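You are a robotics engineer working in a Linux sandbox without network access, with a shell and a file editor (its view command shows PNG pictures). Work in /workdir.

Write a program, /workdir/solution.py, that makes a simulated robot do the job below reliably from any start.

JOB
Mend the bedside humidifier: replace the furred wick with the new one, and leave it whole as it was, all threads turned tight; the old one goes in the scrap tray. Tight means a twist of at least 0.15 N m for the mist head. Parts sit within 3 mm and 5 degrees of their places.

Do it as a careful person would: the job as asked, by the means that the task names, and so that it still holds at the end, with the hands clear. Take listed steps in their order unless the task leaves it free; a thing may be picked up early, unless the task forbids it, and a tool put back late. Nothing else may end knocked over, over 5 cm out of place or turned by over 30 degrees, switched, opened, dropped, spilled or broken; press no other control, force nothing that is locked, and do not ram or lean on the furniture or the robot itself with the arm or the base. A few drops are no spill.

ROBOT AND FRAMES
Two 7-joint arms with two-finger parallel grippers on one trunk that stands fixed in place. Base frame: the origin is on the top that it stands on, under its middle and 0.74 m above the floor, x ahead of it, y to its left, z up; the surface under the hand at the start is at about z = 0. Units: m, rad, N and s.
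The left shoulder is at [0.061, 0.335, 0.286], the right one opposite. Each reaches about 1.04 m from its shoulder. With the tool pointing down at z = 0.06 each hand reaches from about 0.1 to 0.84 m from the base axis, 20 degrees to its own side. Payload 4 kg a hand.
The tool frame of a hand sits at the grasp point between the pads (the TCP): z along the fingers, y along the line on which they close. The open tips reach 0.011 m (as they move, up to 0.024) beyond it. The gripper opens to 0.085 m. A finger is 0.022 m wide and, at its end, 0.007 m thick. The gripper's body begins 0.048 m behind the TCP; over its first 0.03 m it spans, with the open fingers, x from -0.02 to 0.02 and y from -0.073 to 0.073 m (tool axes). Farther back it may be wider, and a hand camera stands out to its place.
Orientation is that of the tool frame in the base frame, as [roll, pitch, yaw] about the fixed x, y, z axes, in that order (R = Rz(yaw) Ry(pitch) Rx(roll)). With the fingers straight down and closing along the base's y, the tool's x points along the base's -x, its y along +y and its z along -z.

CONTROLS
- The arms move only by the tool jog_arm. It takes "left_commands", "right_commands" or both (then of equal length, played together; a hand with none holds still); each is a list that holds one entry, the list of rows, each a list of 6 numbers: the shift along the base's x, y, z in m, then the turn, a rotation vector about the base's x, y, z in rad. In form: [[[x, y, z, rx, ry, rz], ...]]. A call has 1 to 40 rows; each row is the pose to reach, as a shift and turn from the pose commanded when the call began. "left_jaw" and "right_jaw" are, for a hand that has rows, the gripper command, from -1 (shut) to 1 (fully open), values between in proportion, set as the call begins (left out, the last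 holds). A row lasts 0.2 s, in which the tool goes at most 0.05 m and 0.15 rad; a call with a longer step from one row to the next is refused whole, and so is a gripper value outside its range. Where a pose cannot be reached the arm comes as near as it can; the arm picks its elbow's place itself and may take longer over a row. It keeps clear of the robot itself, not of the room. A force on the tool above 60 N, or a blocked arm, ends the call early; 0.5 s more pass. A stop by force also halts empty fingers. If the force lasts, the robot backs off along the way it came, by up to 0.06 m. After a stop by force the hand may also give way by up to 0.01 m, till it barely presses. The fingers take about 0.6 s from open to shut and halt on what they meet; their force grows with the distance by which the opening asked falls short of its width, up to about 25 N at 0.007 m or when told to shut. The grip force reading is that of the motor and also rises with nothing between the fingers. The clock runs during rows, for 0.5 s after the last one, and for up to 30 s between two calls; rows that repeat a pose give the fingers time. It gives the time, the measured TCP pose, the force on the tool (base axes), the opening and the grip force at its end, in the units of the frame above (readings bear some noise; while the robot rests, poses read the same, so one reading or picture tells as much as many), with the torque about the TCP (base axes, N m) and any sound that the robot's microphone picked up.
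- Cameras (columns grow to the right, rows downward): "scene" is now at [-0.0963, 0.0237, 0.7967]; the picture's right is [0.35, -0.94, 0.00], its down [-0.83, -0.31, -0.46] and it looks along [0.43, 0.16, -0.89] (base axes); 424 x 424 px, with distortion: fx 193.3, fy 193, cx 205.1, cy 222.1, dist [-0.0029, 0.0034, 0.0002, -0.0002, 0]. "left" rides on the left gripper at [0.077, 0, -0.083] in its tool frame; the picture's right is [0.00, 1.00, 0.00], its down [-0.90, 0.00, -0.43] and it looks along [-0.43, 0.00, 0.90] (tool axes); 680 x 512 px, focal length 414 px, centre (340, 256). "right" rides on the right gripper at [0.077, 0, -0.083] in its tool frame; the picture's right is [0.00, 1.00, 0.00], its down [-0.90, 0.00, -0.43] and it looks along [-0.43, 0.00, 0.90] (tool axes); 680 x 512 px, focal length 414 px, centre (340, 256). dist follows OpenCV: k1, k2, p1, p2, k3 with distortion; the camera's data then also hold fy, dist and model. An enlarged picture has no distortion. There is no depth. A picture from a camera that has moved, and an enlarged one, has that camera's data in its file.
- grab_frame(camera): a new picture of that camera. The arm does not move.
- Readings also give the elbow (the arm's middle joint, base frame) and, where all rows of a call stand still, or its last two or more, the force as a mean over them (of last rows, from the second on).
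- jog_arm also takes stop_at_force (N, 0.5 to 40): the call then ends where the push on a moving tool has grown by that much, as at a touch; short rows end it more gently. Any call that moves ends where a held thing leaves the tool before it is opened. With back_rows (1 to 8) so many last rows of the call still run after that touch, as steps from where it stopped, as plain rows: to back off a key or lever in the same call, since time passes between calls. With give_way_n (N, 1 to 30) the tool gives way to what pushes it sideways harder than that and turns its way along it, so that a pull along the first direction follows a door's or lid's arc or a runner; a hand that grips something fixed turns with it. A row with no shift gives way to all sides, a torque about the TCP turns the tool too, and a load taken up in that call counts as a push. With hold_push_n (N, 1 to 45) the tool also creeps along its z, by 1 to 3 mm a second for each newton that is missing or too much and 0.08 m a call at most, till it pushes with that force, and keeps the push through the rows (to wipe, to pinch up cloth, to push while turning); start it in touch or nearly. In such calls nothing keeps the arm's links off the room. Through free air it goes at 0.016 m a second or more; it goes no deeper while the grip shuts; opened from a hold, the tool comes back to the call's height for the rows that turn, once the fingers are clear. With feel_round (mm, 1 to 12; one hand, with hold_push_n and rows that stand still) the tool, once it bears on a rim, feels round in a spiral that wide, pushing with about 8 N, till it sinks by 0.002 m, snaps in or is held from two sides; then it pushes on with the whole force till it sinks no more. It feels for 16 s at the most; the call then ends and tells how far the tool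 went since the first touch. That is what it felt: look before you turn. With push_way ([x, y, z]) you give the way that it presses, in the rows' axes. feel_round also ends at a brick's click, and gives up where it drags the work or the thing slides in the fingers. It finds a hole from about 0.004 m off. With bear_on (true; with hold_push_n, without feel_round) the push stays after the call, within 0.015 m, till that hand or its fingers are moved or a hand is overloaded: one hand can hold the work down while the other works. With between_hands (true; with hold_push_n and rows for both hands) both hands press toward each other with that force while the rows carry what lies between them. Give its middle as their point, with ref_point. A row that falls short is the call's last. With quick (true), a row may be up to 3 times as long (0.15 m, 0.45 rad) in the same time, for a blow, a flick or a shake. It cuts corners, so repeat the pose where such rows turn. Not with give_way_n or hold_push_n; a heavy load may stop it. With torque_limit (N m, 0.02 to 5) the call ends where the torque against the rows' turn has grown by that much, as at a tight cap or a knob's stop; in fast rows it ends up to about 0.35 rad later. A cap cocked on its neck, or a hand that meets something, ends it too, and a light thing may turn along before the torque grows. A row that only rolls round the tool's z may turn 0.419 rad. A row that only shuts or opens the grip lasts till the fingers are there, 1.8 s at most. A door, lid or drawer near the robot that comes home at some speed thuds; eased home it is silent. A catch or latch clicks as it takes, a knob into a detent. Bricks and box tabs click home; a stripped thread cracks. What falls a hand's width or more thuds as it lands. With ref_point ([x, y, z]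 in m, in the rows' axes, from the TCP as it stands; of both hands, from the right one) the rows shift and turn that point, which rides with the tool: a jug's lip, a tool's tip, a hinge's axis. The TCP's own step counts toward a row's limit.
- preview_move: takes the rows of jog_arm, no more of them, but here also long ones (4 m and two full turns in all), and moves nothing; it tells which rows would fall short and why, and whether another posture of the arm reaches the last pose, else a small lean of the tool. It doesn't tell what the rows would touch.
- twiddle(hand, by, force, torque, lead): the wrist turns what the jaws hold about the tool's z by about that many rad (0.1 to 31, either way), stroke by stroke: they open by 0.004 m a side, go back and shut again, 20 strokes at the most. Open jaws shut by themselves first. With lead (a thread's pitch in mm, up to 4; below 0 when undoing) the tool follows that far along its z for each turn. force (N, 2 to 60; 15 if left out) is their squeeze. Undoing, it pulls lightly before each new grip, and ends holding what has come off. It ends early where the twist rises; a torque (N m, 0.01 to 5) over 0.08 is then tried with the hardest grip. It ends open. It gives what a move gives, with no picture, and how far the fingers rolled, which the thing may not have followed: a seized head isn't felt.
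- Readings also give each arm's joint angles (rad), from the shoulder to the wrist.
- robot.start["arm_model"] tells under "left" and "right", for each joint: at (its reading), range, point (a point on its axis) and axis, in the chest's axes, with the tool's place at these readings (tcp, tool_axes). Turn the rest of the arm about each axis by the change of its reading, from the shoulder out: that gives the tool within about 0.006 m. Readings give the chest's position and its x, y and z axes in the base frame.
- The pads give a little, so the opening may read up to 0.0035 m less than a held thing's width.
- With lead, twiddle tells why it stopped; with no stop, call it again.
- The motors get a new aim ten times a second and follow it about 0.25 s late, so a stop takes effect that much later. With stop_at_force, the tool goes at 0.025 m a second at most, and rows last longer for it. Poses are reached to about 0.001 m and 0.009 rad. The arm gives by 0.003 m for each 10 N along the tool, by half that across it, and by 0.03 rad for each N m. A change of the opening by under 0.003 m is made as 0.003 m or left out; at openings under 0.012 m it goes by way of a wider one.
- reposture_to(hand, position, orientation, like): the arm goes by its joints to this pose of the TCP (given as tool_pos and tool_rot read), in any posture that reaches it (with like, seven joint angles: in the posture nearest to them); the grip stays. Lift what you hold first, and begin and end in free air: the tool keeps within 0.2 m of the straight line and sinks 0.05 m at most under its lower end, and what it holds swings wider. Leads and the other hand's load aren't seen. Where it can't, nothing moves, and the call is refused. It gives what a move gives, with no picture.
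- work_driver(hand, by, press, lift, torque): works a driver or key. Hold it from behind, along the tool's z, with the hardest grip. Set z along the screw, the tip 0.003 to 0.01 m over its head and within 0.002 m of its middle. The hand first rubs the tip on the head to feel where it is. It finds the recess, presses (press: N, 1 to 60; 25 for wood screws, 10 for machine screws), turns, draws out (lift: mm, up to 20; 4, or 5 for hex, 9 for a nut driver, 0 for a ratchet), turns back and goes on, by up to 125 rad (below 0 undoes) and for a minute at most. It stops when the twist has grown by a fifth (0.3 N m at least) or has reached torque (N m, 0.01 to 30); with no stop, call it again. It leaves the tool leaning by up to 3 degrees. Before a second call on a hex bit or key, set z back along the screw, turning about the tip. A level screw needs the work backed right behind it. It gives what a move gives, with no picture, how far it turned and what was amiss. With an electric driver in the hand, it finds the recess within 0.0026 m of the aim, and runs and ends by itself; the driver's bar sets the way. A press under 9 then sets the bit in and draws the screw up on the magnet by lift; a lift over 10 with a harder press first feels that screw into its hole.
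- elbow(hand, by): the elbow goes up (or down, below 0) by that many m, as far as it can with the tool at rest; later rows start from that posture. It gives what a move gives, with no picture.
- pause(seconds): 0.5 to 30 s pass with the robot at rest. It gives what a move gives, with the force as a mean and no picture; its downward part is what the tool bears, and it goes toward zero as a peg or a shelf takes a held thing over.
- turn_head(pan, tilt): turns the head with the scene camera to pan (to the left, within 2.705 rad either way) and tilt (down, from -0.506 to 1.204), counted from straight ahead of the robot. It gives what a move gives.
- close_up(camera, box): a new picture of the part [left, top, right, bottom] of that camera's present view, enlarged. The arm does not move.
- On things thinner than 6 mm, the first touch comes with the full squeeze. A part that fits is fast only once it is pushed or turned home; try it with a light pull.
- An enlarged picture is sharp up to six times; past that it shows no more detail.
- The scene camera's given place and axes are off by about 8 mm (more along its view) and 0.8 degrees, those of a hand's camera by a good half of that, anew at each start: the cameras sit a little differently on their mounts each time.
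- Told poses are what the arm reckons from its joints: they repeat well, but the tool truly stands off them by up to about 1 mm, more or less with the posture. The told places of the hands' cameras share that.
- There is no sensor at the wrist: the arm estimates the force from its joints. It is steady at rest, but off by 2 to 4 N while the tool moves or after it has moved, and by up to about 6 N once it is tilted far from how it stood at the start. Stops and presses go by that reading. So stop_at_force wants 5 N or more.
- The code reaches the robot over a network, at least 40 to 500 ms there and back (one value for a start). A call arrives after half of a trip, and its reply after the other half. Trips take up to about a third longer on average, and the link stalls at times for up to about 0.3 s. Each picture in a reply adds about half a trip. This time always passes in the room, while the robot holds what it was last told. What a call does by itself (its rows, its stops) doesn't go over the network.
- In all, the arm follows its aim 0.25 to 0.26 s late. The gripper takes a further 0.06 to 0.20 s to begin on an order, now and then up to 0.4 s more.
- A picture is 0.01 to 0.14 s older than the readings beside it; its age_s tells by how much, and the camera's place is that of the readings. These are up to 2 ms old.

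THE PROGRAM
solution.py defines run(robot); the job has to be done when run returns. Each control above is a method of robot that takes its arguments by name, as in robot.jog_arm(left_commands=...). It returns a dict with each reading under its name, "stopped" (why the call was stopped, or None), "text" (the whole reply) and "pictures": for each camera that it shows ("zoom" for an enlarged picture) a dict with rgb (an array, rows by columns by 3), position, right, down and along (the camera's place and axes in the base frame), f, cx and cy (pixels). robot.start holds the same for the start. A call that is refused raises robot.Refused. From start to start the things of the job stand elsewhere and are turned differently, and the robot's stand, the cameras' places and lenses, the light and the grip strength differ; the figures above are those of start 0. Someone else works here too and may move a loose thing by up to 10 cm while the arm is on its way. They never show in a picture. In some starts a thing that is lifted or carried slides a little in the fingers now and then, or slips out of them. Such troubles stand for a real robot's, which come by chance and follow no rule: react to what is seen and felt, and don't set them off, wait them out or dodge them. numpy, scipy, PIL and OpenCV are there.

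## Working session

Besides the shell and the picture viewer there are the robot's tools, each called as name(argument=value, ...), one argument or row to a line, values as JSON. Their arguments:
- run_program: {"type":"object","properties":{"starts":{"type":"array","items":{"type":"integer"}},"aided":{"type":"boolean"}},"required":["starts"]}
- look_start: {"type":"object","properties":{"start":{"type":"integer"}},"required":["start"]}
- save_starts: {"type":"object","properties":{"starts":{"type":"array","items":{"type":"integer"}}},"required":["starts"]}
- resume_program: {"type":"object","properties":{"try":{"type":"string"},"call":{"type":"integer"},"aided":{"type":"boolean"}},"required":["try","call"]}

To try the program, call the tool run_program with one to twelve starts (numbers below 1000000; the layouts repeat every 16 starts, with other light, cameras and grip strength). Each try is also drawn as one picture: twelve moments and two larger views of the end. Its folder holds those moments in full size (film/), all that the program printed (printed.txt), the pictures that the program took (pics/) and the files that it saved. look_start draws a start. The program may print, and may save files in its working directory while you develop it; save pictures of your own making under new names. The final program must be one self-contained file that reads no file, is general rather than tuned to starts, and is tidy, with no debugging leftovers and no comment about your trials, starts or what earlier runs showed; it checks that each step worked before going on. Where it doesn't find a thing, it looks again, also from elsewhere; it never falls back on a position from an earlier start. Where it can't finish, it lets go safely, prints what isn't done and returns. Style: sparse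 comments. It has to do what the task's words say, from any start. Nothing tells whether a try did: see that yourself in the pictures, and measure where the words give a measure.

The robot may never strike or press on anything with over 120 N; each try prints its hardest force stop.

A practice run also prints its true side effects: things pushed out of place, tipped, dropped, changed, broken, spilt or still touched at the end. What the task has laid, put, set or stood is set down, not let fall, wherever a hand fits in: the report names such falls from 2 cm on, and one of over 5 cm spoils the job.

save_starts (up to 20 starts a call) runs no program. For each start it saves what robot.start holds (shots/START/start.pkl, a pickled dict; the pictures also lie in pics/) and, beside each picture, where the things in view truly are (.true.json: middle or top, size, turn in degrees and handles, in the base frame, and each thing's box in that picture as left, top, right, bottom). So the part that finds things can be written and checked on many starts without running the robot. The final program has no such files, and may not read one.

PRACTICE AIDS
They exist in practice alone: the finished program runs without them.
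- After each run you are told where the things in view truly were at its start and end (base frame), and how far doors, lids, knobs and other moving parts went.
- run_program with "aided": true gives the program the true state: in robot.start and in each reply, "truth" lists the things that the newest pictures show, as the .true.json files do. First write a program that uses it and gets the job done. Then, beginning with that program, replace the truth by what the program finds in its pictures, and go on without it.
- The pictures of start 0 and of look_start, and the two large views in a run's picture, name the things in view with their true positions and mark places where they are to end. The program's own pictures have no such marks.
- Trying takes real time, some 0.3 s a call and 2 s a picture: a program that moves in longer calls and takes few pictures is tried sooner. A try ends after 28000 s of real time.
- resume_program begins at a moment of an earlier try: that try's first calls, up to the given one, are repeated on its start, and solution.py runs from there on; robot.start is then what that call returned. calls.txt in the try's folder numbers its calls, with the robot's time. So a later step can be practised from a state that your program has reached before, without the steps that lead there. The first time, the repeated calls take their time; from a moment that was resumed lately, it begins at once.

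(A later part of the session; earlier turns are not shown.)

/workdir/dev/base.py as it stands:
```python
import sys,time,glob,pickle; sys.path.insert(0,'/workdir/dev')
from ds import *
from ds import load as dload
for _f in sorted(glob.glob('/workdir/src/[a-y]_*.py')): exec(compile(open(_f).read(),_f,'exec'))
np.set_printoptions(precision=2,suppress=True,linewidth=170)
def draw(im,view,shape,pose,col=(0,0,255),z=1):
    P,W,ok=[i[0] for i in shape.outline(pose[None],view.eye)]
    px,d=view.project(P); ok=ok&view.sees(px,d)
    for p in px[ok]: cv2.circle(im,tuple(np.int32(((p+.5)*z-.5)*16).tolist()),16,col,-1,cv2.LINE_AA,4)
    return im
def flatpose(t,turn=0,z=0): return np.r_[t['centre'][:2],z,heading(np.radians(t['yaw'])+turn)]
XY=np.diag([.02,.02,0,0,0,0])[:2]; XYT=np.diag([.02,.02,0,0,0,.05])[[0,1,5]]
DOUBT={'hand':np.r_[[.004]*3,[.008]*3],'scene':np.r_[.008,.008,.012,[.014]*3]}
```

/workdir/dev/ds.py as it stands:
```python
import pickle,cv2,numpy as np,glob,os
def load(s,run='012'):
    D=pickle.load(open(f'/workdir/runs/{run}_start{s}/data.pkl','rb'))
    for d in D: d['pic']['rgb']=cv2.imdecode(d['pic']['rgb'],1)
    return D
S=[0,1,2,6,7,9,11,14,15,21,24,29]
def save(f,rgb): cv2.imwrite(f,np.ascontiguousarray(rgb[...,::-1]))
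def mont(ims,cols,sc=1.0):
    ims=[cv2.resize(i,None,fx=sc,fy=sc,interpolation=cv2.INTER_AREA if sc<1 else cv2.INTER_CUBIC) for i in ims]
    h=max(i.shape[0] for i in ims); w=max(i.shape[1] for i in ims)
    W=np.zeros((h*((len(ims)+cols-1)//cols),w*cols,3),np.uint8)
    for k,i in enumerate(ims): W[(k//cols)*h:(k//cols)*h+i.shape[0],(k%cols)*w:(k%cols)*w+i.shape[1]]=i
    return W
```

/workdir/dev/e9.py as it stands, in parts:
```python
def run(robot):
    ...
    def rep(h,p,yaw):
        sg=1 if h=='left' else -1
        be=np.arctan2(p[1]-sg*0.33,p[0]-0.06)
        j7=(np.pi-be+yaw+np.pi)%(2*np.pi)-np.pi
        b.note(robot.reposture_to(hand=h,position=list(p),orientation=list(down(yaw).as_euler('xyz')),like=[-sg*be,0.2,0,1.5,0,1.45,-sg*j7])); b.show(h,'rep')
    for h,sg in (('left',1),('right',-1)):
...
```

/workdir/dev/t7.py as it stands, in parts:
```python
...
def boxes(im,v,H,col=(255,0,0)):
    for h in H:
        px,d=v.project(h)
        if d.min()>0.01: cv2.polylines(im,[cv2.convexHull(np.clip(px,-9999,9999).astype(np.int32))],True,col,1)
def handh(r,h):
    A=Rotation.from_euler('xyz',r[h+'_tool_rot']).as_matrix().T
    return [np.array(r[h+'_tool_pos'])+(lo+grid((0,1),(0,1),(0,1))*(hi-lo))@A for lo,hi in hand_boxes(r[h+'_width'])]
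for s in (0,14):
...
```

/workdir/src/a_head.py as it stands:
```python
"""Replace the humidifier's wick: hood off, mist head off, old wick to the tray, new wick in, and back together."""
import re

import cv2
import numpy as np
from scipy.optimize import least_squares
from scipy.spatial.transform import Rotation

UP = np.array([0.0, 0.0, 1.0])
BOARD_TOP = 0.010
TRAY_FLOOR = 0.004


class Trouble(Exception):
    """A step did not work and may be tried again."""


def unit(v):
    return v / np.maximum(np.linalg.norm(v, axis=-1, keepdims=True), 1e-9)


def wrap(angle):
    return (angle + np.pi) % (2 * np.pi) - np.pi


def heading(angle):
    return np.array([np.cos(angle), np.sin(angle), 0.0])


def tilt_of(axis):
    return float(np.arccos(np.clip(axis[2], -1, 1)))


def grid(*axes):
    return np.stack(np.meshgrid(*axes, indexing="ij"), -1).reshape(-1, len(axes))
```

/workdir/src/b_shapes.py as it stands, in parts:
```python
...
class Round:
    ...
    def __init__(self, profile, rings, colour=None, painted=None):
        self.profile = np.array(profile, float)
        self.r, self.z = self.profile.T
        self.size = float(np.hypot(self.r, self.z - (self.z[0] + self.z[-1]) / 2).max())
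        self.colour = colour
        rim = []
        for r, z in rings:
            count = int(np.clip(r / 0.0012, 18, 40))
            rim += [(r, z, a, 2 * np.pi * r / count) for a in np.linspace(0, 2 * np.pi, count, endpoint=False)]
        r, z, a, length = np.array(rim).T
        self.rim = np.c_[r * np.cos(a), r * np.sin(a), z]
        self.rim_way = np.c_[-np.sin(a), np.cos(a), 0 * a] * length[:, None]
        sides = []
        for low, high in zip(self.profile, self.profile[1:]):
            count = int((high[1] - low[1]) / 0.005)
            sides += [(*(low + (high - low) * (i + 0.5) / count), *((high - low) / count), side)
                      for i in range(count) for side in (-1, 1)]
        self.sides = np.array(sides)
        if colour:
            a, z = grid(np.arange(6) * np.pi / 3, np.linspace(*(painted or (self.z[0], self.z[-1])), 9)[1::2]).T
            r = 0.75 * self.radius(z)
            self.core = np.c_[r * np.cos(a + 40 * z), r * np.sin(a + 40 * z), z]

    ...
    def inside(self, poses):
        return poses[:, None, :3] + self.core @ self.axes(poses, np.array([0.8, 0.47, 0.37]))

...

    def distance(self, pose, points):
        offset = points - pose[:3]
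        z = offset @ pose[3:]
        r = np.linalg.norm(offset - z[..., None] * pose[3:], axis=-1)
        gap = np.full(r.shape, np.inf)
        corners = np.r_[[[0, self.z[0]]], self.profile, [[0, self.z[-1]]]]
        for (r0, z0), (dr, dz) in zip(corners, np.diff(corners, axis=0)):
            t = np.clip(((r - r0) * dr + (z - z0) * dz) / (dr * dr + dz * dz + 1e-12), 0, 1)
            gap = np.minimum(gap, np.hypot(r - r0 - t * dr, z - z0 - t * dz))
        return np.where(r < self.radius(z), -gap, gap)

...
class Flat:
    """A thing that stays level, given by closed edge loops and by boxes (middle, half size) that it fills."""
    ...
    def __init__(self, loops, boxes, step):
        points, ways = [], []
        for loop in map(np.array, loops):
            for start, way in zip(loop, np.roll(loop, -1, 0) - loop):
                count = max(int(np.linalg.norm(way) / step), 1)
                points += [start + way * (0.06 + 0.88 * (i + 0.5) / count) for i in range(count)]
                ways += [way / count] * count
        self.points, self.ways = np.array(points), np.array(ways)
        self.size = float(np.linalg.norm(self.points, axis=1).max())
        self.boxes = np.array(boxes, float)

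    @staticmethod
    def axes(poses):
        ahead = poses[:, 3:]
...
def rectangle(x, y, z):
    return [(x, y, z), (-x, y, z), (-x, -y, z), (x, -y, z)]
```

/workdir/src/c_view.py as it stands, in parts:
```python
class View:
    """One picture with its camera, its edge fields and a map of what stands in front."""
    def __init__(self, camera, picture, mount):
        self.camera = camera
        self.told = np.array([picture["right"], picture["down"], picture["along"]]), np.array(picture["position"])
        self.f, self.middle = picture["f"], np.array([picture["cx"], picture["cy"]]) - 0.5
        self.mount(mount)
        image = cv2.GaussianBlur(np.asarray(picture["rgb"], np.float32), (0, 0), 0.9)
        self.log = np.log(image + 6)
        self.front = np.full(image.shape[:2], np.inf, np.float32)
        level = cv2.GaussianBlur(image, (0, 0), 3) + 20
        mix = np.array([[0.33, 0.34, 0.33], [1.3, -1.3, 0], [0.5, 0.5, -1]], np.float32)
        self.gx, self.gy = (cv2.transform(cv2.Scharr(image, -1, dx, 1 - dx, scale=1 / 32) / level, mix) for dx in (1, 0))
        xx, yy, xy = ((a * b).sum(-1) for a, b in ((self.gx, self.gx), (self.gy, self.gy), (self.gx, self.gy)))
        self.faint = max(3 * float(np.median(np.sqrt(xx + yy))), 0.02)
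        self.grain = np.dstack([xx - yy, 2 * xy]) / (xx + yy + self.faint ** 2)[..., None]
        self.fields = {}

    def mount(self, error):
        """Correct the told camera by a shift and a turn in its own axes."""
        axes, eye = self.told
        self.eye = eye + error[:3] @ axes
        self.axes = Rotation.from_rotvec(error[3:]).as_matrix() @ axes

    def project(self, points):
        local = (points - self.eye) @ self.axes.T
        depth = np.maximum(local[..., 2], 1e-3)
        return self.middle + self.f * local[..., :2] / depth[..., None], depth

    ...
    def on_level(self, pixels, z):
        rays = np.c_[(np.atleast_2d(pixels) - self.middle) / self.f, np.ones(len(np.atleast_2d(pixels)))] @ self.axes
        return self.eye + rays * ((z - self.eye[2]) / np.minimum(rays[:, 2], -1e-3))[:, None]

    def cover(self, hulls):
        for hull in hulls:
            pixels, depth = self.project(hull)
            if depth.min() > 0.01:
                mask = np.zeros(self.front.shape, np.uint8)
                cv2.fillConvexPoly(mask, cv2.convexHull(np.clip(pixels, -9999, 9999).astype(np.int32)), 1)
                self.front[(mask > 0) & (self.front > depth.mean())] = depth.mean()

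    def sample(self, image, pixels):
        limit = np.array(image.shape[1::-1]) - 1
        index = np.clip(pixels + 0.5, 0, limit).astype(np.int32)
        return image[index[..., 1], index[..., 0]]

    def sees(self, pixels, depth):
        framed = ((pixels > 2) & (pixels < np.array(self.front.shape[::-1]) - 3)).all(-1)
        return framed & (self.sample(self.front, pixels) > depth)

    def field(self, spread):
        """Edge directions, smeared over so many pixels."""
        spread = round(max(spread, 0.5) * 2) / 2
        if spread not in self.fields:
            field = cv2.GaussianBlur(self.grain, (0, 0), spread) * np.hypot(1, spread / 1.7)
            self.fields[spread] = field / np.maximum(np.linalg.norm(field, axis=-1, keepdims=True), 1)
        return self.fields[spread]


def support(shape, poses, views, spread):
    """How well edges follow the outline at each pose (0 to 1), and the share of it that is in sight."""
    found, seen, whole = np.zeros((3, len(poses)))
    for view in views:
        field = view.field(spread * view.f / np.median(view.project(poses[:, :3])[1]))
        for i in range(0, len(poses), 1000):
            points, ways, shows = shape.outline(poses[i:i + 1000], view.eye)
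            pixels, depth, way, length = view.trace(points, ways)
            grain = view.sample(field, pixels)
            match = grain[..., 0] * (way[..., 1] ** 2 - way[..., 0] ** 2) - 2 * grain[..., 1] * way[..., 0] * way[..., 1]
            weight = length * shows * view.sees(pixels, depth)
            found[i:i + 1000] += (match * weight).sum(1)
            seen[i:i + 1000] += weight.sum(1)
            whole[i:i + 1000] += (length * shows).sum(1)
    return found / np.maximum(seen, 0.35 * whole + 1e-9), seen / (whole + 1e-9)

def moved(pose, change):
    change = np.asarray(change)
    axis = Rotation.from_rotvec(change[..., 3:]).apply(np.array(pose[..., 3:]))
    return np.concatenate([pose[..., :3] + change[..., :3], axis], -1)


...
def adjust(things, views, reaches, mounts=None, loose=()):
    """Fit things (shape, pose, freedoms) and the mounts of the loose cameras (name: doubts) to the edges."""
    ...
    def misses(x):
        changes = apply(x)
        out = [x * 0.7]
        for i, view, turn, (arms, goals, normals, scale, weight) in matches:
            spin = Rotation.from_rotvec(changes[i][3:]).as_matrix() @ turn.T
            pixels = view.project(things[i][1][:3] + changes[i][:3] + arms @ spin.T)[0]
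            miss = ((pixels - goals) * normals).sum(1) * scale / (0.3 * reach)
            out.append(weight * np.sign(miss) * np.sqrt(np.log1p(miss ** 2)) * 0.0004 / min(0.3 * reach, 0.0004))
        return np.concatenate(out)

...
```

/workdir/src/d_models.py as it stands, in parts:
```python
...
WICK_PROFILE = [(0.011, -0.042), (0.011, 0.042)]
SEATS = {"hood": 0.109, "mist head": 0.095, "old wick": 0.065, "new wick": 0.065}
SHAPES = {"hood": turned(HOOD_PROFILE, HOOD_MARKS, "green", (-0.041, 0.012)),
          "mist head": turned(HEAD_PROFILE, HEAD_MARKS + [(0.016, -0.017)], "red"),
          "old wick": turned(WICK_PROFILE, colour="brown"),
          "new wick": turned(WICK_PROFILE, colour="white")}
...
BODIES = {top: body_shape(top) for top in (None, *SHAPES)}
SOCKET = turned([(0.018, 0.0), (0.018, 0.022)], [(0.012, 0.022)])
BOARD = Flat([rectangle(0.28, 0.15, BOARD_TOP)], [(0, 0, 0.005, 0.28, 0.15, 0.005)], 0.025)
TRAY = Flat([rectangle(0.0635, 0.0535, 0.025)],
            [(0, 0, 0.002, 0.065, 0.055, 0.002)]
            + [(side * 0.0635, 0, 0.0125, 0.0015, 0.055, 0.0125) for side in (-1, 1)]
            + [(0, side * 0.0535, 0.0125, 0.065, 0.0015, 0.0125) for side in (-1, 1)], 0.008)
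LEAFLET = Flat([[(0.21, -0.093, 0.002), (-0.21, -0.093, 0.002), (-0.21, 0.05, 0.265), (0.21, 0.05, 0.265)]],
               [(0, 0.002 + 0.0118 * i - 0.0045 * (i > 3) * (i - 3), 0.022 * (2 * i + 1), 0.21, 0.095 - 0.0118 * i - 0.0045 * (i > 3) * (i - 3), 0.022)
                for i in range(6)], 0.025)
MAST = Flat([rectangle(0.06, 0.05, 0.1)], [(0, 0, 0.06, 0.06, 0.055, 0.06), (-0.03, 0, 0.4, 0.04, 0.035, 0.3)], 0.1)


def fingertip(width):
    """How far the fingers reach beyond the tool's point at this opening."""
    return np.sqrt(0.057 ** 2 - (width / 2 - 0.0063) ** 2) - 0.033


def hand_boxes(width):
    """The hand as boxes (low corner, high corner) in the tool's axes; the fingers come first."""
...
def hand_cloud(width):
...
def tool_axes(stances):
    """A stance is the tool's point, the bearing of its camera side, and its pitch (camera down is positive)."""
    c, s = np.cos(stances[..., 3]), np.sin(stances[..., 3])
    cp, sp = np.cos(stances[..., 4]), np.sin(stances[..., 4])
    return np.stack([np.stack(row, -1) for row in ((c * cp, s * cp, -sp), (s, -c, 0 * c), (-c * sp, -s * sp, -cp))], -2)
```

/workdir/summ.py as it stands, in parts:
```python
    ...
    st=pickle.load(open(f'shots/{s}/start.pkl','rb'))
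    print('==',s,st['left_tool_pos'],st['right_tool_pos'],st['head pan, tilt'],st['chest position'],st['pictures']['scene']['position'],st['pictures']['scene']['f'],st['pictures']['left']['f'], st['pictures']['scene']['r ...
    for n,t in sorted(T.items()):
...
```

```bash
cd /workdir; python3 - <<'E'
s=open('src/d_models.py').read()
a=s.index('LEAFLET = '); b=s.index('def fingertip')
s=s[:a]+'''LEAFLET = Flat([[(0.21, -0.093, 0.002), (-0.21, -0.093, 0.002), (-0.21, 0.05, 0.265), (0.21, 0.05, 0.265)]],
               [(0, 0.011 * i, 0.022 + 0.044 * i, 0.21, 0.096 - 0.013 * i, 0.022) for i in range(6)], 0.025)
MAST = Flat([rectangle(0.065, 0.05, 0.1)], [(0, 0, 0.05, 0.065, 0.05, 0.05), (-0.04, 0, 0.22, 0.05, 0.035, 0.12)], 0.1)
FURNITURE = {"board": BOARD, "tray": TRAY, "leaflet": LEAFLET, "mast": MAST, "socket 1": SOCKET, "socket 2": SOCKET}


'''+s[b:]
open('src/d_models.py','w').write(s)
s=open('src/c_view.py').read()
s=s.replace('''        self.log = np.log(image + 6)
        self.front = np.full(image.shape[:2], np.inf, np.float32)
''','''        self.tone = cv2.transform(np.log(image + 6), np.array([[1, -1, 0], [0, 1, -1], [0, 1, 0]], np.float32))
        self.wood = np.median(self.tone, axis=(0, 1))
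        self.robot = []
        self.cover([])
''')
a=s.index('    def cover'); b=s.index('    def sample')
s=s[:a]+'''    def cover(self, hulls):
        """Note that these hulls and the robot hide what lies behind them."""
        self.front = np.full(self.tone.shape[:2], 9.0, np.float32)
        for pixels, depth in sorted(map(self.project, hulls + self.robot), key=lambda seen: -seen[1].mean()):
            if depth.min() > 0.01:
                corners = cv2.convexHull(np.clip(pixels, -9999, 9999).astype(np.int32))
                cv2.fillConvexPoly(self.front, corners, float(depth.mean()))

'''+s[b:]
s=s.replace('''        return self.fields[spread]

''','''        return self.fields[spread]

    def likeness(self, colour):
        """How much each pixel looks like this colour (0 to 1), judged against the board's wood."""
        if colour not in self.fields:
            red, yellow, light = np.moveaxis(self.tone - self.wood, -1, 0)
            if colour == "green":
                tests = (-0.06 - red) / 0.04, (yellow + 0.13) / 0.05
            elif colour == "red":
                tests = (red - 0.28) / 0.1, (red - 0.8 * yellow) / 0.1
            elif colour == "brown":
                tests = (yellow - 0.04) / 0.08, (red + 0.02) / 0.04, (0.36 - red) / 0.08, (-0.25 - light) / 0.2
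            else:
                tests = (0.12 - yellow) / 0.06, (red + 0.16) / 0.04, (0.12 - red) / 0.05, (light + 1.5) / 0.4
            self.fields[colour] = np.clip(np.min(tests, axis=0), 0, 1)
        return self.fields[colour]

''')
s=s.replace('''            miss = ((pixels - goals) * normals).sum(1) * scale / (0.3 * reach)
            out.append(weight * np.sign(miss) * np.sqrt(np.log1p(miss ** 2)) * 0.0004 / min(0.3 * reach, 0.0004))
''','''            miss = ((pixels - goals) * normals).sum(1) / np.maximum(0.3 * reach / scale, 0.5)
            out.append(weight * np.sign(miss) * np.sqrt(np.log1p(miss ** 2)))
''')
open('src/c_view.py','w').write(s)
E
cat > src/e_search.py <<'E'

# Freedoms: rows of shift and turn, each as large as the doubt about it.
SLIDE = np.diag([0.02, 0.02, 0, 0, 0, 0])[:2]
SWIVEL = np.diag([0.02, 0.02, 0, 0, 0, 0.2])[[0, 1, 5]]
FREE = np.diag([0.02, 0.02, 0.005, 0.2, 0.2, 0.2])


def rate(shape, poses, views, spread):
    merit = support(shape, poses, views, spread)[0]
    if shape.colour:
        points = shape.inside(poses)
        alike, seen = 0.25, 0.5
        for view in views:
            pixels, depth = view.project(points)
            shows = view.sees(pixels, depth - 0.01)
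            alike = alike + (view.sample(view.likeness(shape.colour), pixels) * shows).sum(1)
            seen = seen + shows.sum(1)
        merit = merit - 0.6 * (1 - alike / seen)
    return merit


def search(shape, guesses, views, freedoms, spread, starts=10):
    """Climb from the best few guesses to the pose that the pictures bear out most; gives it with its merit."""
    merit = rate(shape, guesses, views, spread)
    poses = []
    while len(poses) < starts and np.isfinite(merit.max()):
        poses.append(guesses[merit.argmax()])
        gap = np.linalg.norm((guesses - poses[-1]) * np.repeat([1, shape.size], 3), axis=1)
        merit[gap < 3 * spread] = -np.inf
    poses = np.array(poses)
    dice = np.random.default_rng(0)
    while spread > 0.0009:
        limit = np.repeat([spread, spread / shape.size], 3)
        steps = freedoms / np.maximum(np.linalg.norm(freedoms / limit, axis=1, keepdims=True), 1)
        throws = dice.normal(size=(len(poses), 12 * len(steps), len(steps))) * 0.7
        throws[:, 0] = 0
        tries = moved(np.repeat(poses, throws.shape[1], 0), throws.reshape(-1, len(steps)) @ steps)
        merit = rate(shape, tries, views, spread).reshape(throws.shape[:2])
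        poses = tries.reshape(*merit.shape, 6)[np.arange(len(poses)), merit.argmax(1)]
        poses = poses[np.argsort(-merit.max(1))[:max(2 * len(poses) // 3, min(len(poses), 3))]]
        spread *= 0.6
    poses = np.array([adjust([(shape, pose, freedoms)], views, (0.003, 0.002, 0.0012))[0] for pose in poses[:3]])
    merit = rate(shape, poses, views, 0.0005)
    return poses[merit.argmax()], float(merit.max())


def around(pose, radius, step, turns=(0.0,)):
    offsets = np.arange(-int(radius / step), int(radius / step) + 1) * step
    x, y, turn = grid(offsets, offsets, turns).T
    change = np.c_[x, y, 0 * x, 0 * x, 0 * x, turn][np.hypot(x, y) <= radius * 1.05]
    return moved(np.tile(pose, (len(change), 1)), change)


def all_axes(name):
    """The ways in which a fallen part may point."""
    tilts = {"hood": (0, 0.45, 0.9, 1.5, 2.2), "mist head": (0, 0.6, np.pi / 2, 2.5, np.pi)}.get(name, (0, 0.6, 1.2, np.pi / 2))
    return np.array([np.sin(tilt) * heading(a) + np.cos(tilt) * UP for tilt in tilts
                     for a in np.linspace(0, 2 * np.pi, 1 + int(22 * np.sin(tilt)), endpoint=False)])


def hints(view, colour, wanted, count=8):
    """Pixels where something of this colour shows, among those that the test on table points wants."""
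    rows, columns = view.front.shape
    pixels = grid(np.arange(0, rows, 2), np.arange(0, columns, 2))[:, ::-1]
    points = view.on_level(pixels, 0.03)
    depth = view.project(points)[1]
    keep = (wanted(points) & view.sees(pixels, depth - 0.09)).reshape(-1, (columns + 1) // 2)
    if not keep.any():
        return []
    scale = view.f / np.median(depth[keep.ravel()]) / 2
    hint = view.likeness(colour)[::2, ::2]
    if colour in ("white", "brown"):
        blue = (view.tone[..., 2] - view.tone[..., 1])[::2, ::2]
        disc = cv2.getStructuringElement(cv2.MORPH_ELLIPSE, (2 * int(0.018 * scale) + 3,) * 2)
        stands_out = cv2.morphologyEx(blue, cv2.MORPH_TOPHAT if colour == "white" else cv2.MORPH_BLACKHAT, disc)
        hint = hint * np.minimum(stands_out, 0.6)
    hint = cv2.GaussianBlur((hint * keep).astype(np.float32), (0, 0), (0.025 if colour == "green" else 0.006) * scale)
    found = []
    while len(found) < count and hint.max() > 0.05:
        row, column = np.unravel_index(hint.argmax(), hint.shape)
        found.append((2 * column, 2 * row))
        cv2.circle(hint, (int(column), int(row)), int((0.06 if colour == "green" else 0.035) * scale) + 1, 0, -1)
    return found

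E
cat > src/f_scene.py <<'E'

class Scene:
    """Where things are believed to be."""

    def __init__(self):
        self.poses = {"mast": np.array([0.0, 0, 0, 1, 0, 0])}
        self.fitted = {name: SEATS[name] for name in ("old wick", "mist head", "hood")}

    def shape(self, name):
        if name == "body":
            return BODIES[max(self.fitted, key=SEATS.get, default=None)]
        return SHAPES.get(name) or FURNITURE[name]

    def seat(self, name):
        return np.r_[self.poses["body"][:3] + self.fitted.get(name, SEATS[name]) * UP, UP]

    def where(self, name):
        return self.seat(name) if name in self.fitted else self.poses.get(name)

    def forget(self, name):
        self.fitted.pop(name, None)
        self.poses.pop(name, None)

    def local(self, name, points):
        return (points - self.poses[name][:3]) @ Flat.axes(self.poses[name][None])[0].T

    def inset(self, name, points):
        """How far the points lie inside the outline of the board or the tray."""
        return (FURNITURE[name].boxes[0, 3:5] - np.abs(self.local(name, points)[..., :2])).min(-1)

    def floor(self, points):
        level = BOARD_TOP * (self.inset("board", points) > 0)
        return level + (TRAY_FLOOR * (self.inset("tray", points) > 0) if "tray" in self.poses else 0)

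    def hulls(self, skip):
        return [hull for name, pose in self.poses.items() if name not in (*skip, "board", "tray")
                for hull in self.shape(name).hulls(pose)]

    def gaps(self, points, skip=(), most=0.05):
        """The distance from each point to the nearest thing, up to a limit."""
        gap = np.full(points.shape[:-1], most) if "table" in skip else np.minimum(points[..., 2], most)
        for name, pose in self.poses.items():
            if name not in skip:
                shape = self.shape(name)
                near = (np.abs(points - pose[:3]) < shape.span + most).all(-1) & (points[..., 2] < pose[2] + shape.top + most)
                gap[near] = np.minimum(gap[near], shape.distance(pose, points[near]))
        return gap

    def clearance(self, stances, cloud, skip=(), lifts=(0.0,)):
        """The least gap round a cloud of points that rides with the tool, at each stance and so far above it."""
        points = stances[:, None, :3] + cloud @ tool_axes(stances)
        return np.min([self.gaps(points + lift * UP, skip).min(1) for lift in lifts], axis=0)

    def stands(self, name):
        """Whether the part stands upright on the board or the table, free of the body."""
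        pose, shape = self.poses.get(name), SHAPES[name]
        return (pose is not None and tilt_of(pose[3:]) < 0.12 and pose[2] + shape.z[0] < BOARD_TOP + 0.008
                and np.linalg.norm((pose - self.poses["body"])[:2]) > 0.054 + shape.r.max())

    def scrapped(self):
        pose = self.poses.get("old wick")
        if pose is None:
            return False
        ends = pose[:3] + np.outer((-0.04, 0.04), pose[3:])
        return self.inset("tray", ends).min() > 0.002 and pose[2] < self.poses["tray"][2] + 0.025

    def spots(self, name, count=10):
        """Good places on the board to set a part down: x, y, height and cost."""
        radius, board, body = SHAPES[name].r.max(), self.poses["board"], self.poses["body"]
        local = grid(np.arange(-0.27, 0.271, 0.01), np.arange(-0.14, 0.141, 0.01), [BOARD_TOP])
        points = board[:3] + local @ Flat.axes(board[None])[0]
        gap = self.gaps(points + 0.018 * UP, ("table", "board", name), 0.14) - radius
        good = (self.inset("board", points) > radius + 0.005) & (self.inset("tray", points) < 0) & (gap > 0.01)
        source = self.where(name) if self.where(name) is not None else body
        cost = 3 * np.linalg.norm(points - source[:3], axis=1) + 3 * np.linalg.norm(points - body[:3], axis=1)
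        cost += 25 * np.maximum(0.045 - gap, 0) + 10 * np.maximum(radius + 0.03 - self.inset("board", points), 0)
        cost += 8 * np.maximum(0.2 - np.linalg.norm(points, axis=1), 0)
        # Keep off the ways of later carries, and away from the loose wick.
        for other in ("new wick", "tray"):
            if other != name and other in self.poses:
                way = body[:2] + np.outer(np.linspace(0, 1, 12), self.poses[other][:2] - body[:2])
                cost += 15 * np.maximum(radius + 0.05 - np.linalg.norm(points[:, None, :2] - way, axis=-1).min(1), 0)
        cost[~good] = np.inf
        found = []
        while len(found) < count and np.isfinite(cost.min()):
            found.append(np.r_[points[cost.argmin()], cost.min()])
            cost[np.linalg.norm(points - found[-1][:3], axis=1) < 0.03] = np.inf
        if not found:
            raise Trouble("no free place on the board")
        return np.array(found)

E
cat > src/g_arms.py <<'E'

class Arms:
    """Moves one hand at a time; the other stays parked."""

    def __init__(self, robot, scene):
        self.robot, self.scene, self.now = robot, scene, robot.start
        self.shoulders = {side: np.array(robot.start["arm_model"][side]["point"][1]) + robot.start["chest position"]
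                          for side in ("left", "right")}
        self.side = "left"
        self.load = None
        self.held = None

    def call(self, control, **arguments):
        try:
            self.now = getattr(self.robot, control)(**arguments)
        except self.robot.Refused as refusal:
            raise Trouble(f"{control} was refused: {refusal}") from None
        return self.now["stopped"] or ""

    def read(self, what, side=None):
        return np.array(self.now[f"{side or self.side}_{what}"])

    def axes(self, side=None):
        return Rotation.from_euler("xyz", self.read("tool_rot", side)).as_matrix().T

    def stance(self):
        x, y, z = self.axes()
        return self.unwound(np.r_[self.read("tool_pos"), np.arctan2(y[0], -y[1]), np.arctan2(-x[2], -z[2])])

    def stretch(self, stances):
        return stances[..., :3] - 0.31 * tool_axes(stances)[..., 2, :] - self.shoulders[self.side]

    def bearing(self, stances):
        reach = self.stretch(stances)
        return np.arctan2(reach[..., 1], reach[..., 0])

    def unwound(self, stances):
        """The same stances, with the turn counted from the wrist's middle position."""
        stances, bearing = np.array(stances, float), self.bearing(stances)
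        stances[..., 3] = bearing + wrap(stances[..., 3] - bearing)
        return stances

    def strain(self, stances):
        """A cost for how near the stances bring the joints to their ends."""
        reach = self.stretch(stances)
        length = np.linalg.norm(reach, axis=-1, keepdims=True)
        way = reach / length
        along = (length ** 2 + 0.42 ** 2 - 0.314 ** 2) / (2 * length)
        elbow = along * way + np.sqrt(np.maximum(0.42 ** 2 - along ** 2, 0)) * unit(UP - way * way[..., 2:])
        bend = np.arccos(np.clip((unit(reach - elbow) * tool_axes(stances)[..., 2, :]).sum(-1), -1, 1))
        twist = np.abs(wrap(stances[..., 3] - self.bearing(stances)))
        length = length[..., 0]
        aside = np.hypot(reach[..., 0], reach[..., 1])
        cost = 0.15 * twist ** 2 + 15 * np.maximum(np.abs(length - 0.48) - 0.17, 0) + 8 * np.maximum(0.2 - aside, 0)
        cost += 4 * np.maximum(np.abs(bend - 1.15) - 0.65, 0)
        return np.where((np.abs(length - 0.488) < 0.24) & (np.abs(bend - 1.1) < 0.92) & (twist < 2.5), cost, np.inf)

    def hulls(self):
        cube, share = grid((-1, 1), (-1, 1), (-1, 1)), grid((0, 1), (0, 1), (0, 1))
        hulls = []
        for side, shoulder in self.shoulders.items():
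            point, axes = self.read("tool_pos", side), self.axes(side)
            hulls += [point + (low + share * (high - low)) @ axes for low, high in hand_boxes(self.read("width", side))]
            joints = [shoulder * [1, 1, 0], shoulder, self.read("elbow", side), point - 0.31 * axes[2]]
            hulls += [middle + 0.05 * cube for a, b in zip(joints, joints[1:]) for middle in np.linspace(a, b, 7)]
        return hulls

    def carried(self):
        return np.r_[self.read("tool_pos") + self.held[:3] @ self.axes(), self.held[3:] @ self.axes()]

    def hold(self, name, pose):
        self.load = name
        self.held = np.r_[self.axes() @ (pose[:3] - self.read("tool_pos")), self.axes() @ pose[3:]]

    def rows(self, stances):
        turns = Rotation.from_matrix(np.swapaxes(tool_axes(stances), 1, 2) @ self.axes()).as_rotvec()
        return {f"{self.side}_commands": [np.c_[stances[:, :3] - self.read("tool_pos"), turns].tolist()]}

    def reaches(self, path):
        legs = list(zip([self.stance(), *path], path))
        for coarse in (1, 2, 4):
            stances = np.concatenate([between(a, b, 0.1 * coarse, 0.4 * coarse)[1:] for a, b in legs])
            if len(stances) <= 40:
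                break
        try:
            return "fall short" not in self.robot.preview_move(**self.rows(stances))["text"]
        except self.robot.Refused:
            return False

    def play(self, stances, width=None, **options):
        if width is not None:
            options[f"{self.side}_jaw"] = float(np.clip(width / 0.0425 - 1, -1, 1))
        for piece in np.array_split(stances, 1 + (len(stances) - 1) // 40):
            stopped = self.call("jog_arm", **self.rows(piece), **options)
            if self.load and ("left the tool" in stopped or self.read("width") < GRIPS[self.load][0] - 0.008):
                name, self.load = self.load, None
                raise Trouble(f"the {name} slipped out")
            if stopped:
                break
        return stopped

    def follow(self, path, width=None, pace=1.0):
        """Go through the stances, easing into each."""
        legs = [between(a, b, 0.03 * pace, 0.095, ease=True)[1:] for a, b in zip([self.stance(), *path], path)]
        stopped = self.play(np.concatenate([np.r_[leg, leg[-1:]] for leg in legs]), width)
        miss = self.stance() - path[-1]
        if np.linalg.norm(miss[:3]) > 0.005 or np.abs(wrap(miss[3:])).max() > 0.04:
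            raise Trouble(f"the arm did not get where it was sent ({stopped})")

    def lower(self, goal, force):
        """Go straight down until a touch; gives the height left over the goal."""
        start = np.r_[goal[:2], self.stance()[2], goal[3:]]
        self.play(np.r_[between(start, goal, 0.0025, 1), [goal]], stop_at_force=force)
        return self.stance()[2] - goal[2]

    def rise(self, by, width=None):
        self.follow([self.stance() + [0, 0, by, 0, 0]], width, 0.6)

    def jaws(self, width):
        self.play(np.tile(self.stance(), (5, 1)), width)

    def route(self, start, goal, cloud, margin):
        """Up, across and down, no higher than needed to clear everything."""
        for height in np.arange(max(start[2], goal[2]), 0.46, 0.01):
            first, second = np.r_[start[:2], height, start[3:]], np.r_[goal[:2], height, goal[3:]]
            if self.scene.clearance(between(first, second, 0.02, 0.2), cloud).min() >= margin:
                break
        return [stance for stance, before in ((first, start), (second, first), (goal, second))
                if np.abs(stance - before).max() > 1e-4] or [goal]

    def way(self, goal, onward=()):
        """A route from here that the arm can follow, with the onward stances too; None if there is none."""
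        start, cloud, margin = self.stance(), hand_cloud(OPEN), 0.035
        if self.load:
            cloud, margin = np.r_[hand_cloud(GRIPS[self.load][0]), SHAPES[self.load].skin(self.held)], 0.012
        path = self.route(start, goal, cloud, margin)
        if self.reaches([*path, *onward]):
            return path
        middle = np.r_[0.38, self.shoulders[self.side][1] / 3, 0.32, 0, 0]
        middle[3] = self.bearing(middle)
        path = self.route(start, middle, cloud, margin) + self.route(middle, goal, cloud, margin)
        return path if self.reaches([*path, *onward]) else None

    def park(self):
        """Bring the hand to its own side, out of the scene camera's view, in the arm's plain posture."""
        sign = np.sign(self.shoulders[self.side][1])
        goal = np.array([0.3, 0.56 * sign, 0.4, 0, 0])
        goal[3] = self.bearing(goal)
        if np.linalg.norm((self.stance() - goal)[:3]) < 0.02:
            return
        path = self.way(goal) if "leaflet" in self.scene.poses else None
        if path:
            self.follow(path, None if self.load else OPEN)
            return
        self.play(between(self.stance(), self.stance() * [0.94, 1, 0, 1, 1] + [0, 0, 0.42, 0, 0], 0.03, 1))
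        self.call("reposture_to", hand=self.side, position=goal[:3].tolist(),
                  orientation=Rotation.from_matrix(tool_axes(goal).T).as_euler("xyz").tolist(),
                  like=[float(-sign * goal[3]), 0.2, 0, 1.5, 0, 1.45, 0])


def between(start, goal, step, turn, ease=False):
    change = goal - start
    count = int(np.ceil(max(np.linalg.norm(change[:3]) / step, np.linalg.norm(change[3:]) / turn, 1)))
    share = np.linspace(0, 1, count + 1)
    return start + np.outer(share ** 2 * (3 - 2 * share) if ease else share, change)

E
python3 - <<'E'
s=open('/workdir/src/b_shapes.py').read()
s=s.replace('''        self.colour = colour
''','''        self.span = self.top = float(np.hypot(self.r, self.z).max())
        self.colour = colour
''')
s=s.replace('''    def distance(self, pose, points):
        offset''','''    def skin(self, pose):
        z, share, a = grid(np.linspace(self.z[0], self.z[-1], 8), (0.5, 1), np.arange(16) * np.pi / 8).T
        r = share * self.radius(z)
        return pose[:3] + np.c_[r * np.cos(a), r * np.sin(a), z] @ self.axes(pose[None], ASKEW)[0]

    def distance(self, pose, points):
        offset''')
s=s.replace('np.array([0.8, 0.47, 0.37])','ASKEW')
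s=s.replace('''        self.boxes = np.array(boxes, float)
''','''        self.boxes = np.array(boxes, float)
        corners = np.abs(self.boxes[:, :3]) + self.boxes[:, 3:]
        self.span, self.top = float(np.linalg.norm(corners, axis=1).max()), float(corners[:, 2].max())
''')
open('/workdir/src/b_shapes.py','w').write(s)
s=open('/workdir/src/a_head.py').read()
s=s.replace('''BOARD_TOP = 0.010
''','''ASKEW = np.array([0.8, 0.47, 0.37])
OPEN = 0.085
BOARD_TOP = 0.010
''').replace('''TRAY_FLOOR = 0.004
''','''TRAY_FLOOR = 0.004
# Width between the pads, and how far down from the part's top the fingers reach.
GRIPS = {"hood": (0.034, 0.019), "mist head": (0.044, 0.025), "old wick": (0.022, 0.0125), "new wick": (0.022, 0.0125)}
''')
open('/workdir/src/a_head.py','w').write(s)
E
```

```text
(no output)
```

```bash
cd /workdir; cat > src/h_eyes.py <<'E'

class Eyes:
    """Takes pictures and keeps the scene up to date from them."""

    def __init__(self, robot, scene, arms):
        self.robot, self.scene, self.arms = robot, scene, arms
        self.mounts = {camera: np.zeros(6) for camera in ("scene", "left", "right")}
        self.woods = {}
        self.whole = None

    def look(self, camera, middle=None, width=0.3):
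        if camera == "scene":
            size = np.array(self.robot.start["pictures"]["scene"]["rgb"].shape[1::-1])
            box = np.r_[0, 0, size]
            if middle is not None:
                pixel, depth = self.whole.project(middle[:3])
                half = np.clip(0.5 * width * self.whole.f / depth, size.min() / 12, size.min() / 2)
                pixel = np.clip(pixel, half, size - half)
                box = np.r_[pixel - half, pixel + half]
            picture = self.robot.close_up(camera=camera, box=[int(edge) for edge in box])["pictures"]["zoom"]
        else:
            picture = self.robot.grab_frame(camera=camera)["pictures"][camera]
        view = View(camera, picture, self.mounts[camera])
        view.robot = self.arms.hulls()
        self.balance(view)
        return view

    def both(self, middle):
        return [self.look(self.arms.side), self.look("scene", middle)]

    def balance(self, view):
        """Take the board's wood as the measure for colours."""
        if "board" in self.scene.poses:
            board = self.scene.poses["board"]
            local = grid(np.linspace(-0.26, 0.26, 36), np.linspace(-0.13, 0.13, 18), [BOARD_TOP])
            points = board[:3] + local @ Flat.axes(board[None])[0]
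            self.uncover(None, [view])
            pixels, depth = view.project(points[self.scene.floor(points) < BOARD_TOP + 0.001])
            pixels = pixels[view.sees(pixels, depth)]
            if len(pixels) > 40:
                self.woods[view.camera] = np.median(view.sample(view.tone, pixels), axis=0)
        view.wood = self.woods.get(view.camera, view.wood)

    def uncover(self, name, views):
        """Let everything but this thing hide what is behind it."""
        hulls = self.scene.hulls((name,))
        if self.arms.load not in (None, name):
            hulls += SHAPES[self.arms.load].hulls(self.arms.carried())
        for view in views:
            view.cover(hulls)

    def place(self, name, guesses, views, spread, least):
        """Find a thing that stays level."""
        shape = self.scene.shape(name)
        self.uncover(name, views)
        pose, merit = search(shape, guesses, views, SWIVEL if isinstance(shape, Flat) else SLIDE, spread)
        if merit > least:
            self.scene.poses[name] = pose
        return merit > least

    def on_board(self, step, turns, margin):
        board = self.scene.poses["board"]
        x, y, turn = grid(*(np.arange(-half - margin, half + margin, step) for half in BOARD.boxes[0, 3:5]), turns).T
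        points = board[:3] + np.c_[x, y, 0 * x + BOARD_TOP] @ Flat.axes(board[None])[0]
        return np.c_[points, np.cos(turn), np.sin(turn), 0 * turn]

    def track(self, name, views, wide=False):
        """Find the body or the tray again: where it was, or else farther off."""
        pose, level = self.scene.poses.get(name), name == "tray"
        if pose is not None and self.place(name, around(pose, 0.008, 0.004), views, 0.003, 0.4):
            return True
        if pose is not None and not wide:
            guesses = around(pose, 0.13, 0.009, np.arange(-0.8, 0.81, 0.16) if level else (0.0,))
        else:
            guesses = self.on_board(0.01, np.arange(0, np.pi, 0.17) if level else (0.0,), 0.05)
            guesses[:, 3:] = guesses[:, 3:] if level else UP
        return self.place(name, guesses, views, 0.006, 0.5)

    def first_look(self):
        """Find the board and what stands on and behind it, with the scene camera alone."""
        scene = self.scene
        x, y, turn = grid(np.arange(0.1, 0.9, 0.025), np.arange(-0.6, 0.61, 0.025), np.arange(36) * np.pi / 36).T
        for pan, tilt in ((0.0, 1.1), (0.5, 1.0), (-0.5, 1.0), (0.0, 0.8)):
            self.arms.call("turn_head", pan=pan, tilt=tilt)
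            self.whole = self.look("scene")
            if self.place("board", np.c_[x, y, 0 * x, np.cos(turn), np.sin(turn), 0 * x], [self.whole], 0.014, 0.45):
                break
        else:
            raise Trouble("the parts board is not to be seen")
        view = self.look("scene", scene.poses["board"], 0.9)
        scene.poses["board"], = adjust([(BOARD, scene.poses["board"], SWIVEL)], [view, self.whole],
                                       (0.012, 0.006, 0.003), self.mounts, {"scene": DOUBTS["scene"]})
        guesses = around(scene.poses["board"], 0.6, 0.02, np.arange(-0.8, 0.81, 0.1))
        outward = guesses[:, :3] - scene.poses["board"][:3]
        guesses[:, 3:] *= np.where(np.cross(guesses[:, 3:], outward)[:, 2:] < 0, -1, 1)
        self.place("leaflet", guesses[scene.inset("board", guesses[:, :3]) < -0.08], [self.whole], 0.012, 0.25)
        if not self.track("body", [view]):
            raise Trouble("the humidifier is not to be seen")
        self.track("tray", [view])
        self.sight("new wick", [view], wide=True)
        return view

    def find_sockets(self, views):
        guesses = self.on_board(0.006, (0.0,), -0.015)
        guesses[:, 3:] = UP
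        for name in ("socket 1", "socket 2"):
            free = self.scene.gaps(guesses[:, :3] + 0.018 * UP, ("table", "board", name)) > 0.012
            self.place(name, guesses[free], views, 0.003, 0.35)

    def calibrate(self, views, overhead=None):
        """Fit the hand camera's mount to views from round the body, and the scene camera's with it."""
        scene, side = self.scene, self.arms.side
        before, seen = scene.poses["body"], []
        for view in views:
            self.uncover("body", [view])
            seen.append(search(scene.shape("body"), around(before, 0.04, 0.005), [view], SLIDE, 0.004)[0])
        shift = np.r_[np.median(seen, axis=0)[:3] - before[:3], 0, 0, 0] * (overhead is not None)
        things = [(scene.shape("body"), before + shift, SLIDE), (BOARD, scene.poses["board"] + shift, SWIVEL)]
        mounts, loose = dict(self.mounts), {side: DOUBTS["hand"]}
        body, board = adjust(things, views, (0.014, 0.01, 0.006, 0.003, 0.002, 0.0012), mounts, loose)
        if overhead is not None:
            mounts["scene"] = mounts["scene"] + np.r_[overhead.told[0] @ (body - before)[:3], 0, 0, 0]
            things = [(things[0][0], body, 0.01 * SLIDE), (BOARD, board, 0.01 * SWIVEL)]
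            self.uncover("body", [overhead])
            adjust(things, [overhead], (0.01, 0.006, 0.004, 0.003), mounts, {"scene": DOUBTS["scene"]})
        if min(support(things[0][0], body[None], [view], 0.001)[0][0] for view in views) < 0.5:
            return False
        self.mounts = mounts
        if overhead is not None:
            self.whole.mount(mounts["scene"])
            for name in scene.poses.keys() - {"mast"}:
                scene.poses[name] = scene.poses[name] + np.r_[(body - before)[:3], 0, 0, 0]
            scene.poses["board"] = board
        scene.poses["body"] = body
        return True

    def seeds(self, name, view, near=None):
        """Guesses for a part that may lie anywhere and anyhow."""
        scene, shape, axes = self.scene, SHAPES[name], all_axes(name)

        def wanted(points):
            if near is not None:
                return np.linalg.norm((points - near[:3])[:, :2], axis=1) < 0.12
            return scene.inset("board", points) > -0.35

        guesses = []
        for pixel in hints(view, shape.colour, wanted):
            floors = [float(scene.floor(view.on_level(pixel, 0.02))[0])]
            if np.linalg.norm((view.on_level(pixel, 0.11)[0] - scene.poses["body"][:3])[:2]) < 0.08:
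                floors += [0.05, 0.082]
            for floor, along in grid(floors, shape.z[-1] * np.array([0] if name == "mist head" else [-0.6, 0, 0.6, 1])):
                heights = floor + shape.depth(axes) + along * axes[:, 2]
                guesses.append(np.c_[view.on_level(np.tile(pixel, (len(axes), 1)), heights) - along * axes, axes])
        return guesses

    def sight(self, name, views, wide=False, near=None):
        """Find a part, near its last place or anywhere in the views, and tell whether it sits on the body."""
        scene, shape = self.scene, SHAPES[name]
        last, fitted = scene.where(name), dict(scene.fitted)
        on_body = wide or last is not None and np.linalg.norm((last - scene.poses["body"])[:2]) < 0.01
        if name in STUBS and on_body and fitted.keys() <= {name}:
            if self.track("body", views):
                pose, merit = search(STUBS[name], scene.seat(name)[None], views, np.diag([0.001, 0.001, 0.004, 0, 0, 0])[:3], 0.002)
                if merit > 0.3:
                    scene.forget(name)
                    scene.fitted[name] = SEATS[name]
                    return True
            if not wide:
                return False
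        scene.fitted.pop(name, None)
        self.uncover(name, views)
        guesses = [] if last is None else [around(last, 0.012, 0.004)]
        if wide:
            guesses += [guess for view in views for guess in self.seeds(name, view, near)]
        pose, merit = search(shape, np.concatenate(guesses), views, FREE, *((0.005, 24) if wide else (0.003, 4))) if guesses else (None, 0)
        if merit < (0.42 if wide else 0.3):
            scene.fitted = fitted
            return False
        if name in STUBS and pose[5] < 0:
            pose[3:] *= -1
        scene.poses[name] = self.settled(name, pose, merit, views)
        self.check_seat(name, views)
        return True

    def settled(self, name, pose, merit, views):
        """Prefer the plain reading, that the part stands on the floor, if it fits as well."""
        shape = SHAPES[name]
        rest = self.scene.floor(pose[None, :3])[0] + shape.z[-1] + 0.001 * (name in STUBS)
        if tilt_of(pose[3:]) < 0.15 and abs(pose[2] - rest) < 0.007:
            plain, = adjust([(shape, np.r_[pose[:2], rest, UP], SLIDE)], views, (0.003, 0.002, 0.0012))
            if rate(shape, plain[None], views, 0.0005)[0] > merit - 0.12:
                return plain
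        return pose

    def check_seat(self, name, views):
        scene, pose = self.scene, self.scene.poses[name]
        height = pose[2] - BOARD_TOP
        most = 0.003 if name == "hood" else 0.009
        if name in STUBS or not -0.003 < height - SEATS[name] < most or tilt_of(pose[3:]) > 0.07:
            return
        if name != "hood" and np.linalg.norm((pose - scene.poses["body"])[:2]) > 0.004:
            self.track("body", views)
            if np.linalg.norm((pose - scene.poses["body"])[:2]) > 0.004:
                return
        scene.forget(name)
        scene.fitted[name] = height
        scene.poses["body"] = np.r_[pose[:2], BOARD_TOP, UP]

    def in_hand(self, views):
        """See how the carried part lies between the fingers now."""
        name, pose, axes = self.arms.load, self.arms.carried(), self.arms.axes()
        x, y, z = np.c_[axes, np.zeros((3, 3))]
        spin = np.c_[np.zeros((3, 3)), axes]
        freedoms = np.array([0.004 * x, 0.0005 * y, 0.004 * z, 0.02 * spin[0], 0.15 * spin[1], 0.02 * spin[2]])
        shifts = grid(np.arange(-3, 4) * 0.003, np.arange(-3, 4) * 0.003, np.arange(-3, 4) * 0.07)
        self.uncover(name, views)
        guesses = moved(np.tile(pose, (len(shifts), 1)), shifts @ np.array([x, z, spin[1]]))
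        pose, merit = search(SHAPES[name], guesses, views, freedoms, 0.002, 5)
        if merit > 0.25:
            self.arms.hold(name, pose)

    def unchanged(self, name, view):
        pose = self.scene.where(name)
        stub = name in STUBS and name in self.scene.fitted
        self.uncover("body" if name in self.scene.fitted else name, [view])
        return pose is not None and rate(STUBS[name] if stub else self.scene.shape(name), pose[None], [view], 0.001)[0] > 0.5

E
python3 - <<'E'
s=open('/workdir/src/e_search.py').read()
s=s.replace('''FREE = np.diag([0.02, 0.02, 0.005, 0.2, 0.2, 0.2])
''','''FREE = np.diag([0.02, 0.02, 0.005, 0.2, 0.2, 0.2])
DOUBTS = {"hand": np.repeat([0.004, 0.008], 3), "scene": np.array([0.008, 0.008, 0.012, 0.014, 0.014, 0.014])}
''')
open('/workdir/src/e_search.py','w').write(s)
E
cat > dev/t8.py <<'E'
from base import *
class Fake:
    class Refused(Exception): pass
    def __init__(s,n):
        s.D=load(n); s.start=pickle.load(open(f'shots/{n}/start.pkl','rb')); s.i=1
    def turn_head(s,**k): return dict(s.start,**s.D[1]['read'],stopped=None)
    def close_up(s,camera,box): s.i+=1; return {'pictures':{'zoom':s.D[min(s.i-1,2)]['pic']}}
_s=search
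def search(*a,**k):
    t=time.time(); r=_s(*a,**k); LOG.append(f'{r[1]:.2f}/{time.time()-t:.1f}s'); return r
N={'board':'humidifier parts board','body':'humidifier body','tray':'scrap tray','leaflet':'humidifier leaflet','new wick':'new wick'}
def errs(sc,T): return ' '.join(f"{k}={np.linalg.norm(sc.poses[k][:2]-T[v]['centre'][:2])*1000:.1f}" if k in sc.poses else k+'=NONE' for k,v in N.items())
ims=[]
for n in ([int(a) for a in sys.argv[1:]] or S):
    LOG=[]; r=Fake(n); sc=Scene(); arms=Arms(r,sc); ey=Eyes(r,sc,arms); T=r.D[-1]['truth']
    ov=ey.first_look(); print(n,errs(sc,T),LOG); LOG=[]
    arms.side=r.D[3]['hand']; V=[]
    for d in r.D[4:8]:
        arms.now=dict(arms.now,**d['read']); r.grab_frame=lambda camera: {'pictures':{camera:d['pic']}}; V.append(ey.look(arms.side))
    ok=ey.calibrate(V,ov); ey.track('tray',[ov]+V); ey.sight('new wick',[ov]+V); ey.find_sockets([ov,V[0]])
    print('   ',ok,errs(sc,T),LOG)
    im=r.D[2]['pic']['rgb'].copy(); ov.cover([])
    for k,p in sc.poses.items():
        if k!='mast': draw(im,ov,sc.shape(k),p)
    ims.append(im)
save('v/a.png',mont(ims,4))
E
python3 dev/t8.py
```

```text
0 board=6.3 body=7.5 tray=6.5 leaflet=3.4 new wick=454.3 []
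    True board=1.1 body=0.7 tray=3.5 leaflet=6.2 new wick=446.2 []
1 board=9.9 body=8.8 tray=10.4 leaflet=12.5 new wick=278.3 []
    True board=0.8 body=0.9 tray=3.2 leaflet=2.9 new wick=282.9 []
2 board=17.1 body=18.5 tray=17.7 leaflet=21.9 new wick=20.3 []
    True board=0.6 body=1.1 tray=2.1 leaflet=6.6 new wick=9.0 []
6 board=7.1 body=6.6 tray=7.4 leaflet=7.8 new wick=366.4 []
    True board=1.7 body=0.3 tray=1.2 leaflet=2.4 new wick=360.0 []
7 board=14.7 body=8.6 tray=23.2 leaflet=16.1 new wick=294.4 []
    True board=1.0 body=1.0 tray=1.2 leaflet=9.1 new wick=295.8 []
9 board=7.2 body=7.3 tray=9.9 leaflet=10.1 new wick=17.8 []
    True board=1.5 body=0.9 tray=2.1 leaflet=2.9 new wick=25.1 []
11 board=3.4 body=3.6 tray=0.6 leaflet=2.4 new wick=406.0 []
    True board=0.9 body=0.9 tray=2.3 leaflet=2.5 new wick=392.4 []
14 board=22.2 body=15.3 tray=25.2 leaflet=24.3 new wick=15.1 []
    True board=0.3 body=0.4 tray=2.0 leaflet=9.8 new wick=1.2 []
15 board=12.6 body=11.9 tray=14.0 leaflet=11.4 new wick=270.6 []
    True board=0.1 body=0.9 tray=2.9 leaflet=0.9 new wick=282.8 []
21 board=7.8 body=7.1 tray=8.6 leaflet=8.6 new wick=400.2 []
    True board=1.1 body=1.0 tray=0.5 leaflet=2.5 new wick=378.2 []
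24 board=12.8 body=12.9 tray=12.3 leaflet=12.1 new wick=394.6 []
    True board=1.0 body=0.9 tray=2.0 leaflet=0.4 new wick=388.6 []
29 board=3.7 body=3.7 tray=2.3 leaflet=6.4 new wick=273.3 []
    True board=1.3 body=1.2 tray=2.1 leaflet=2.7 new wick=287.6 []
```

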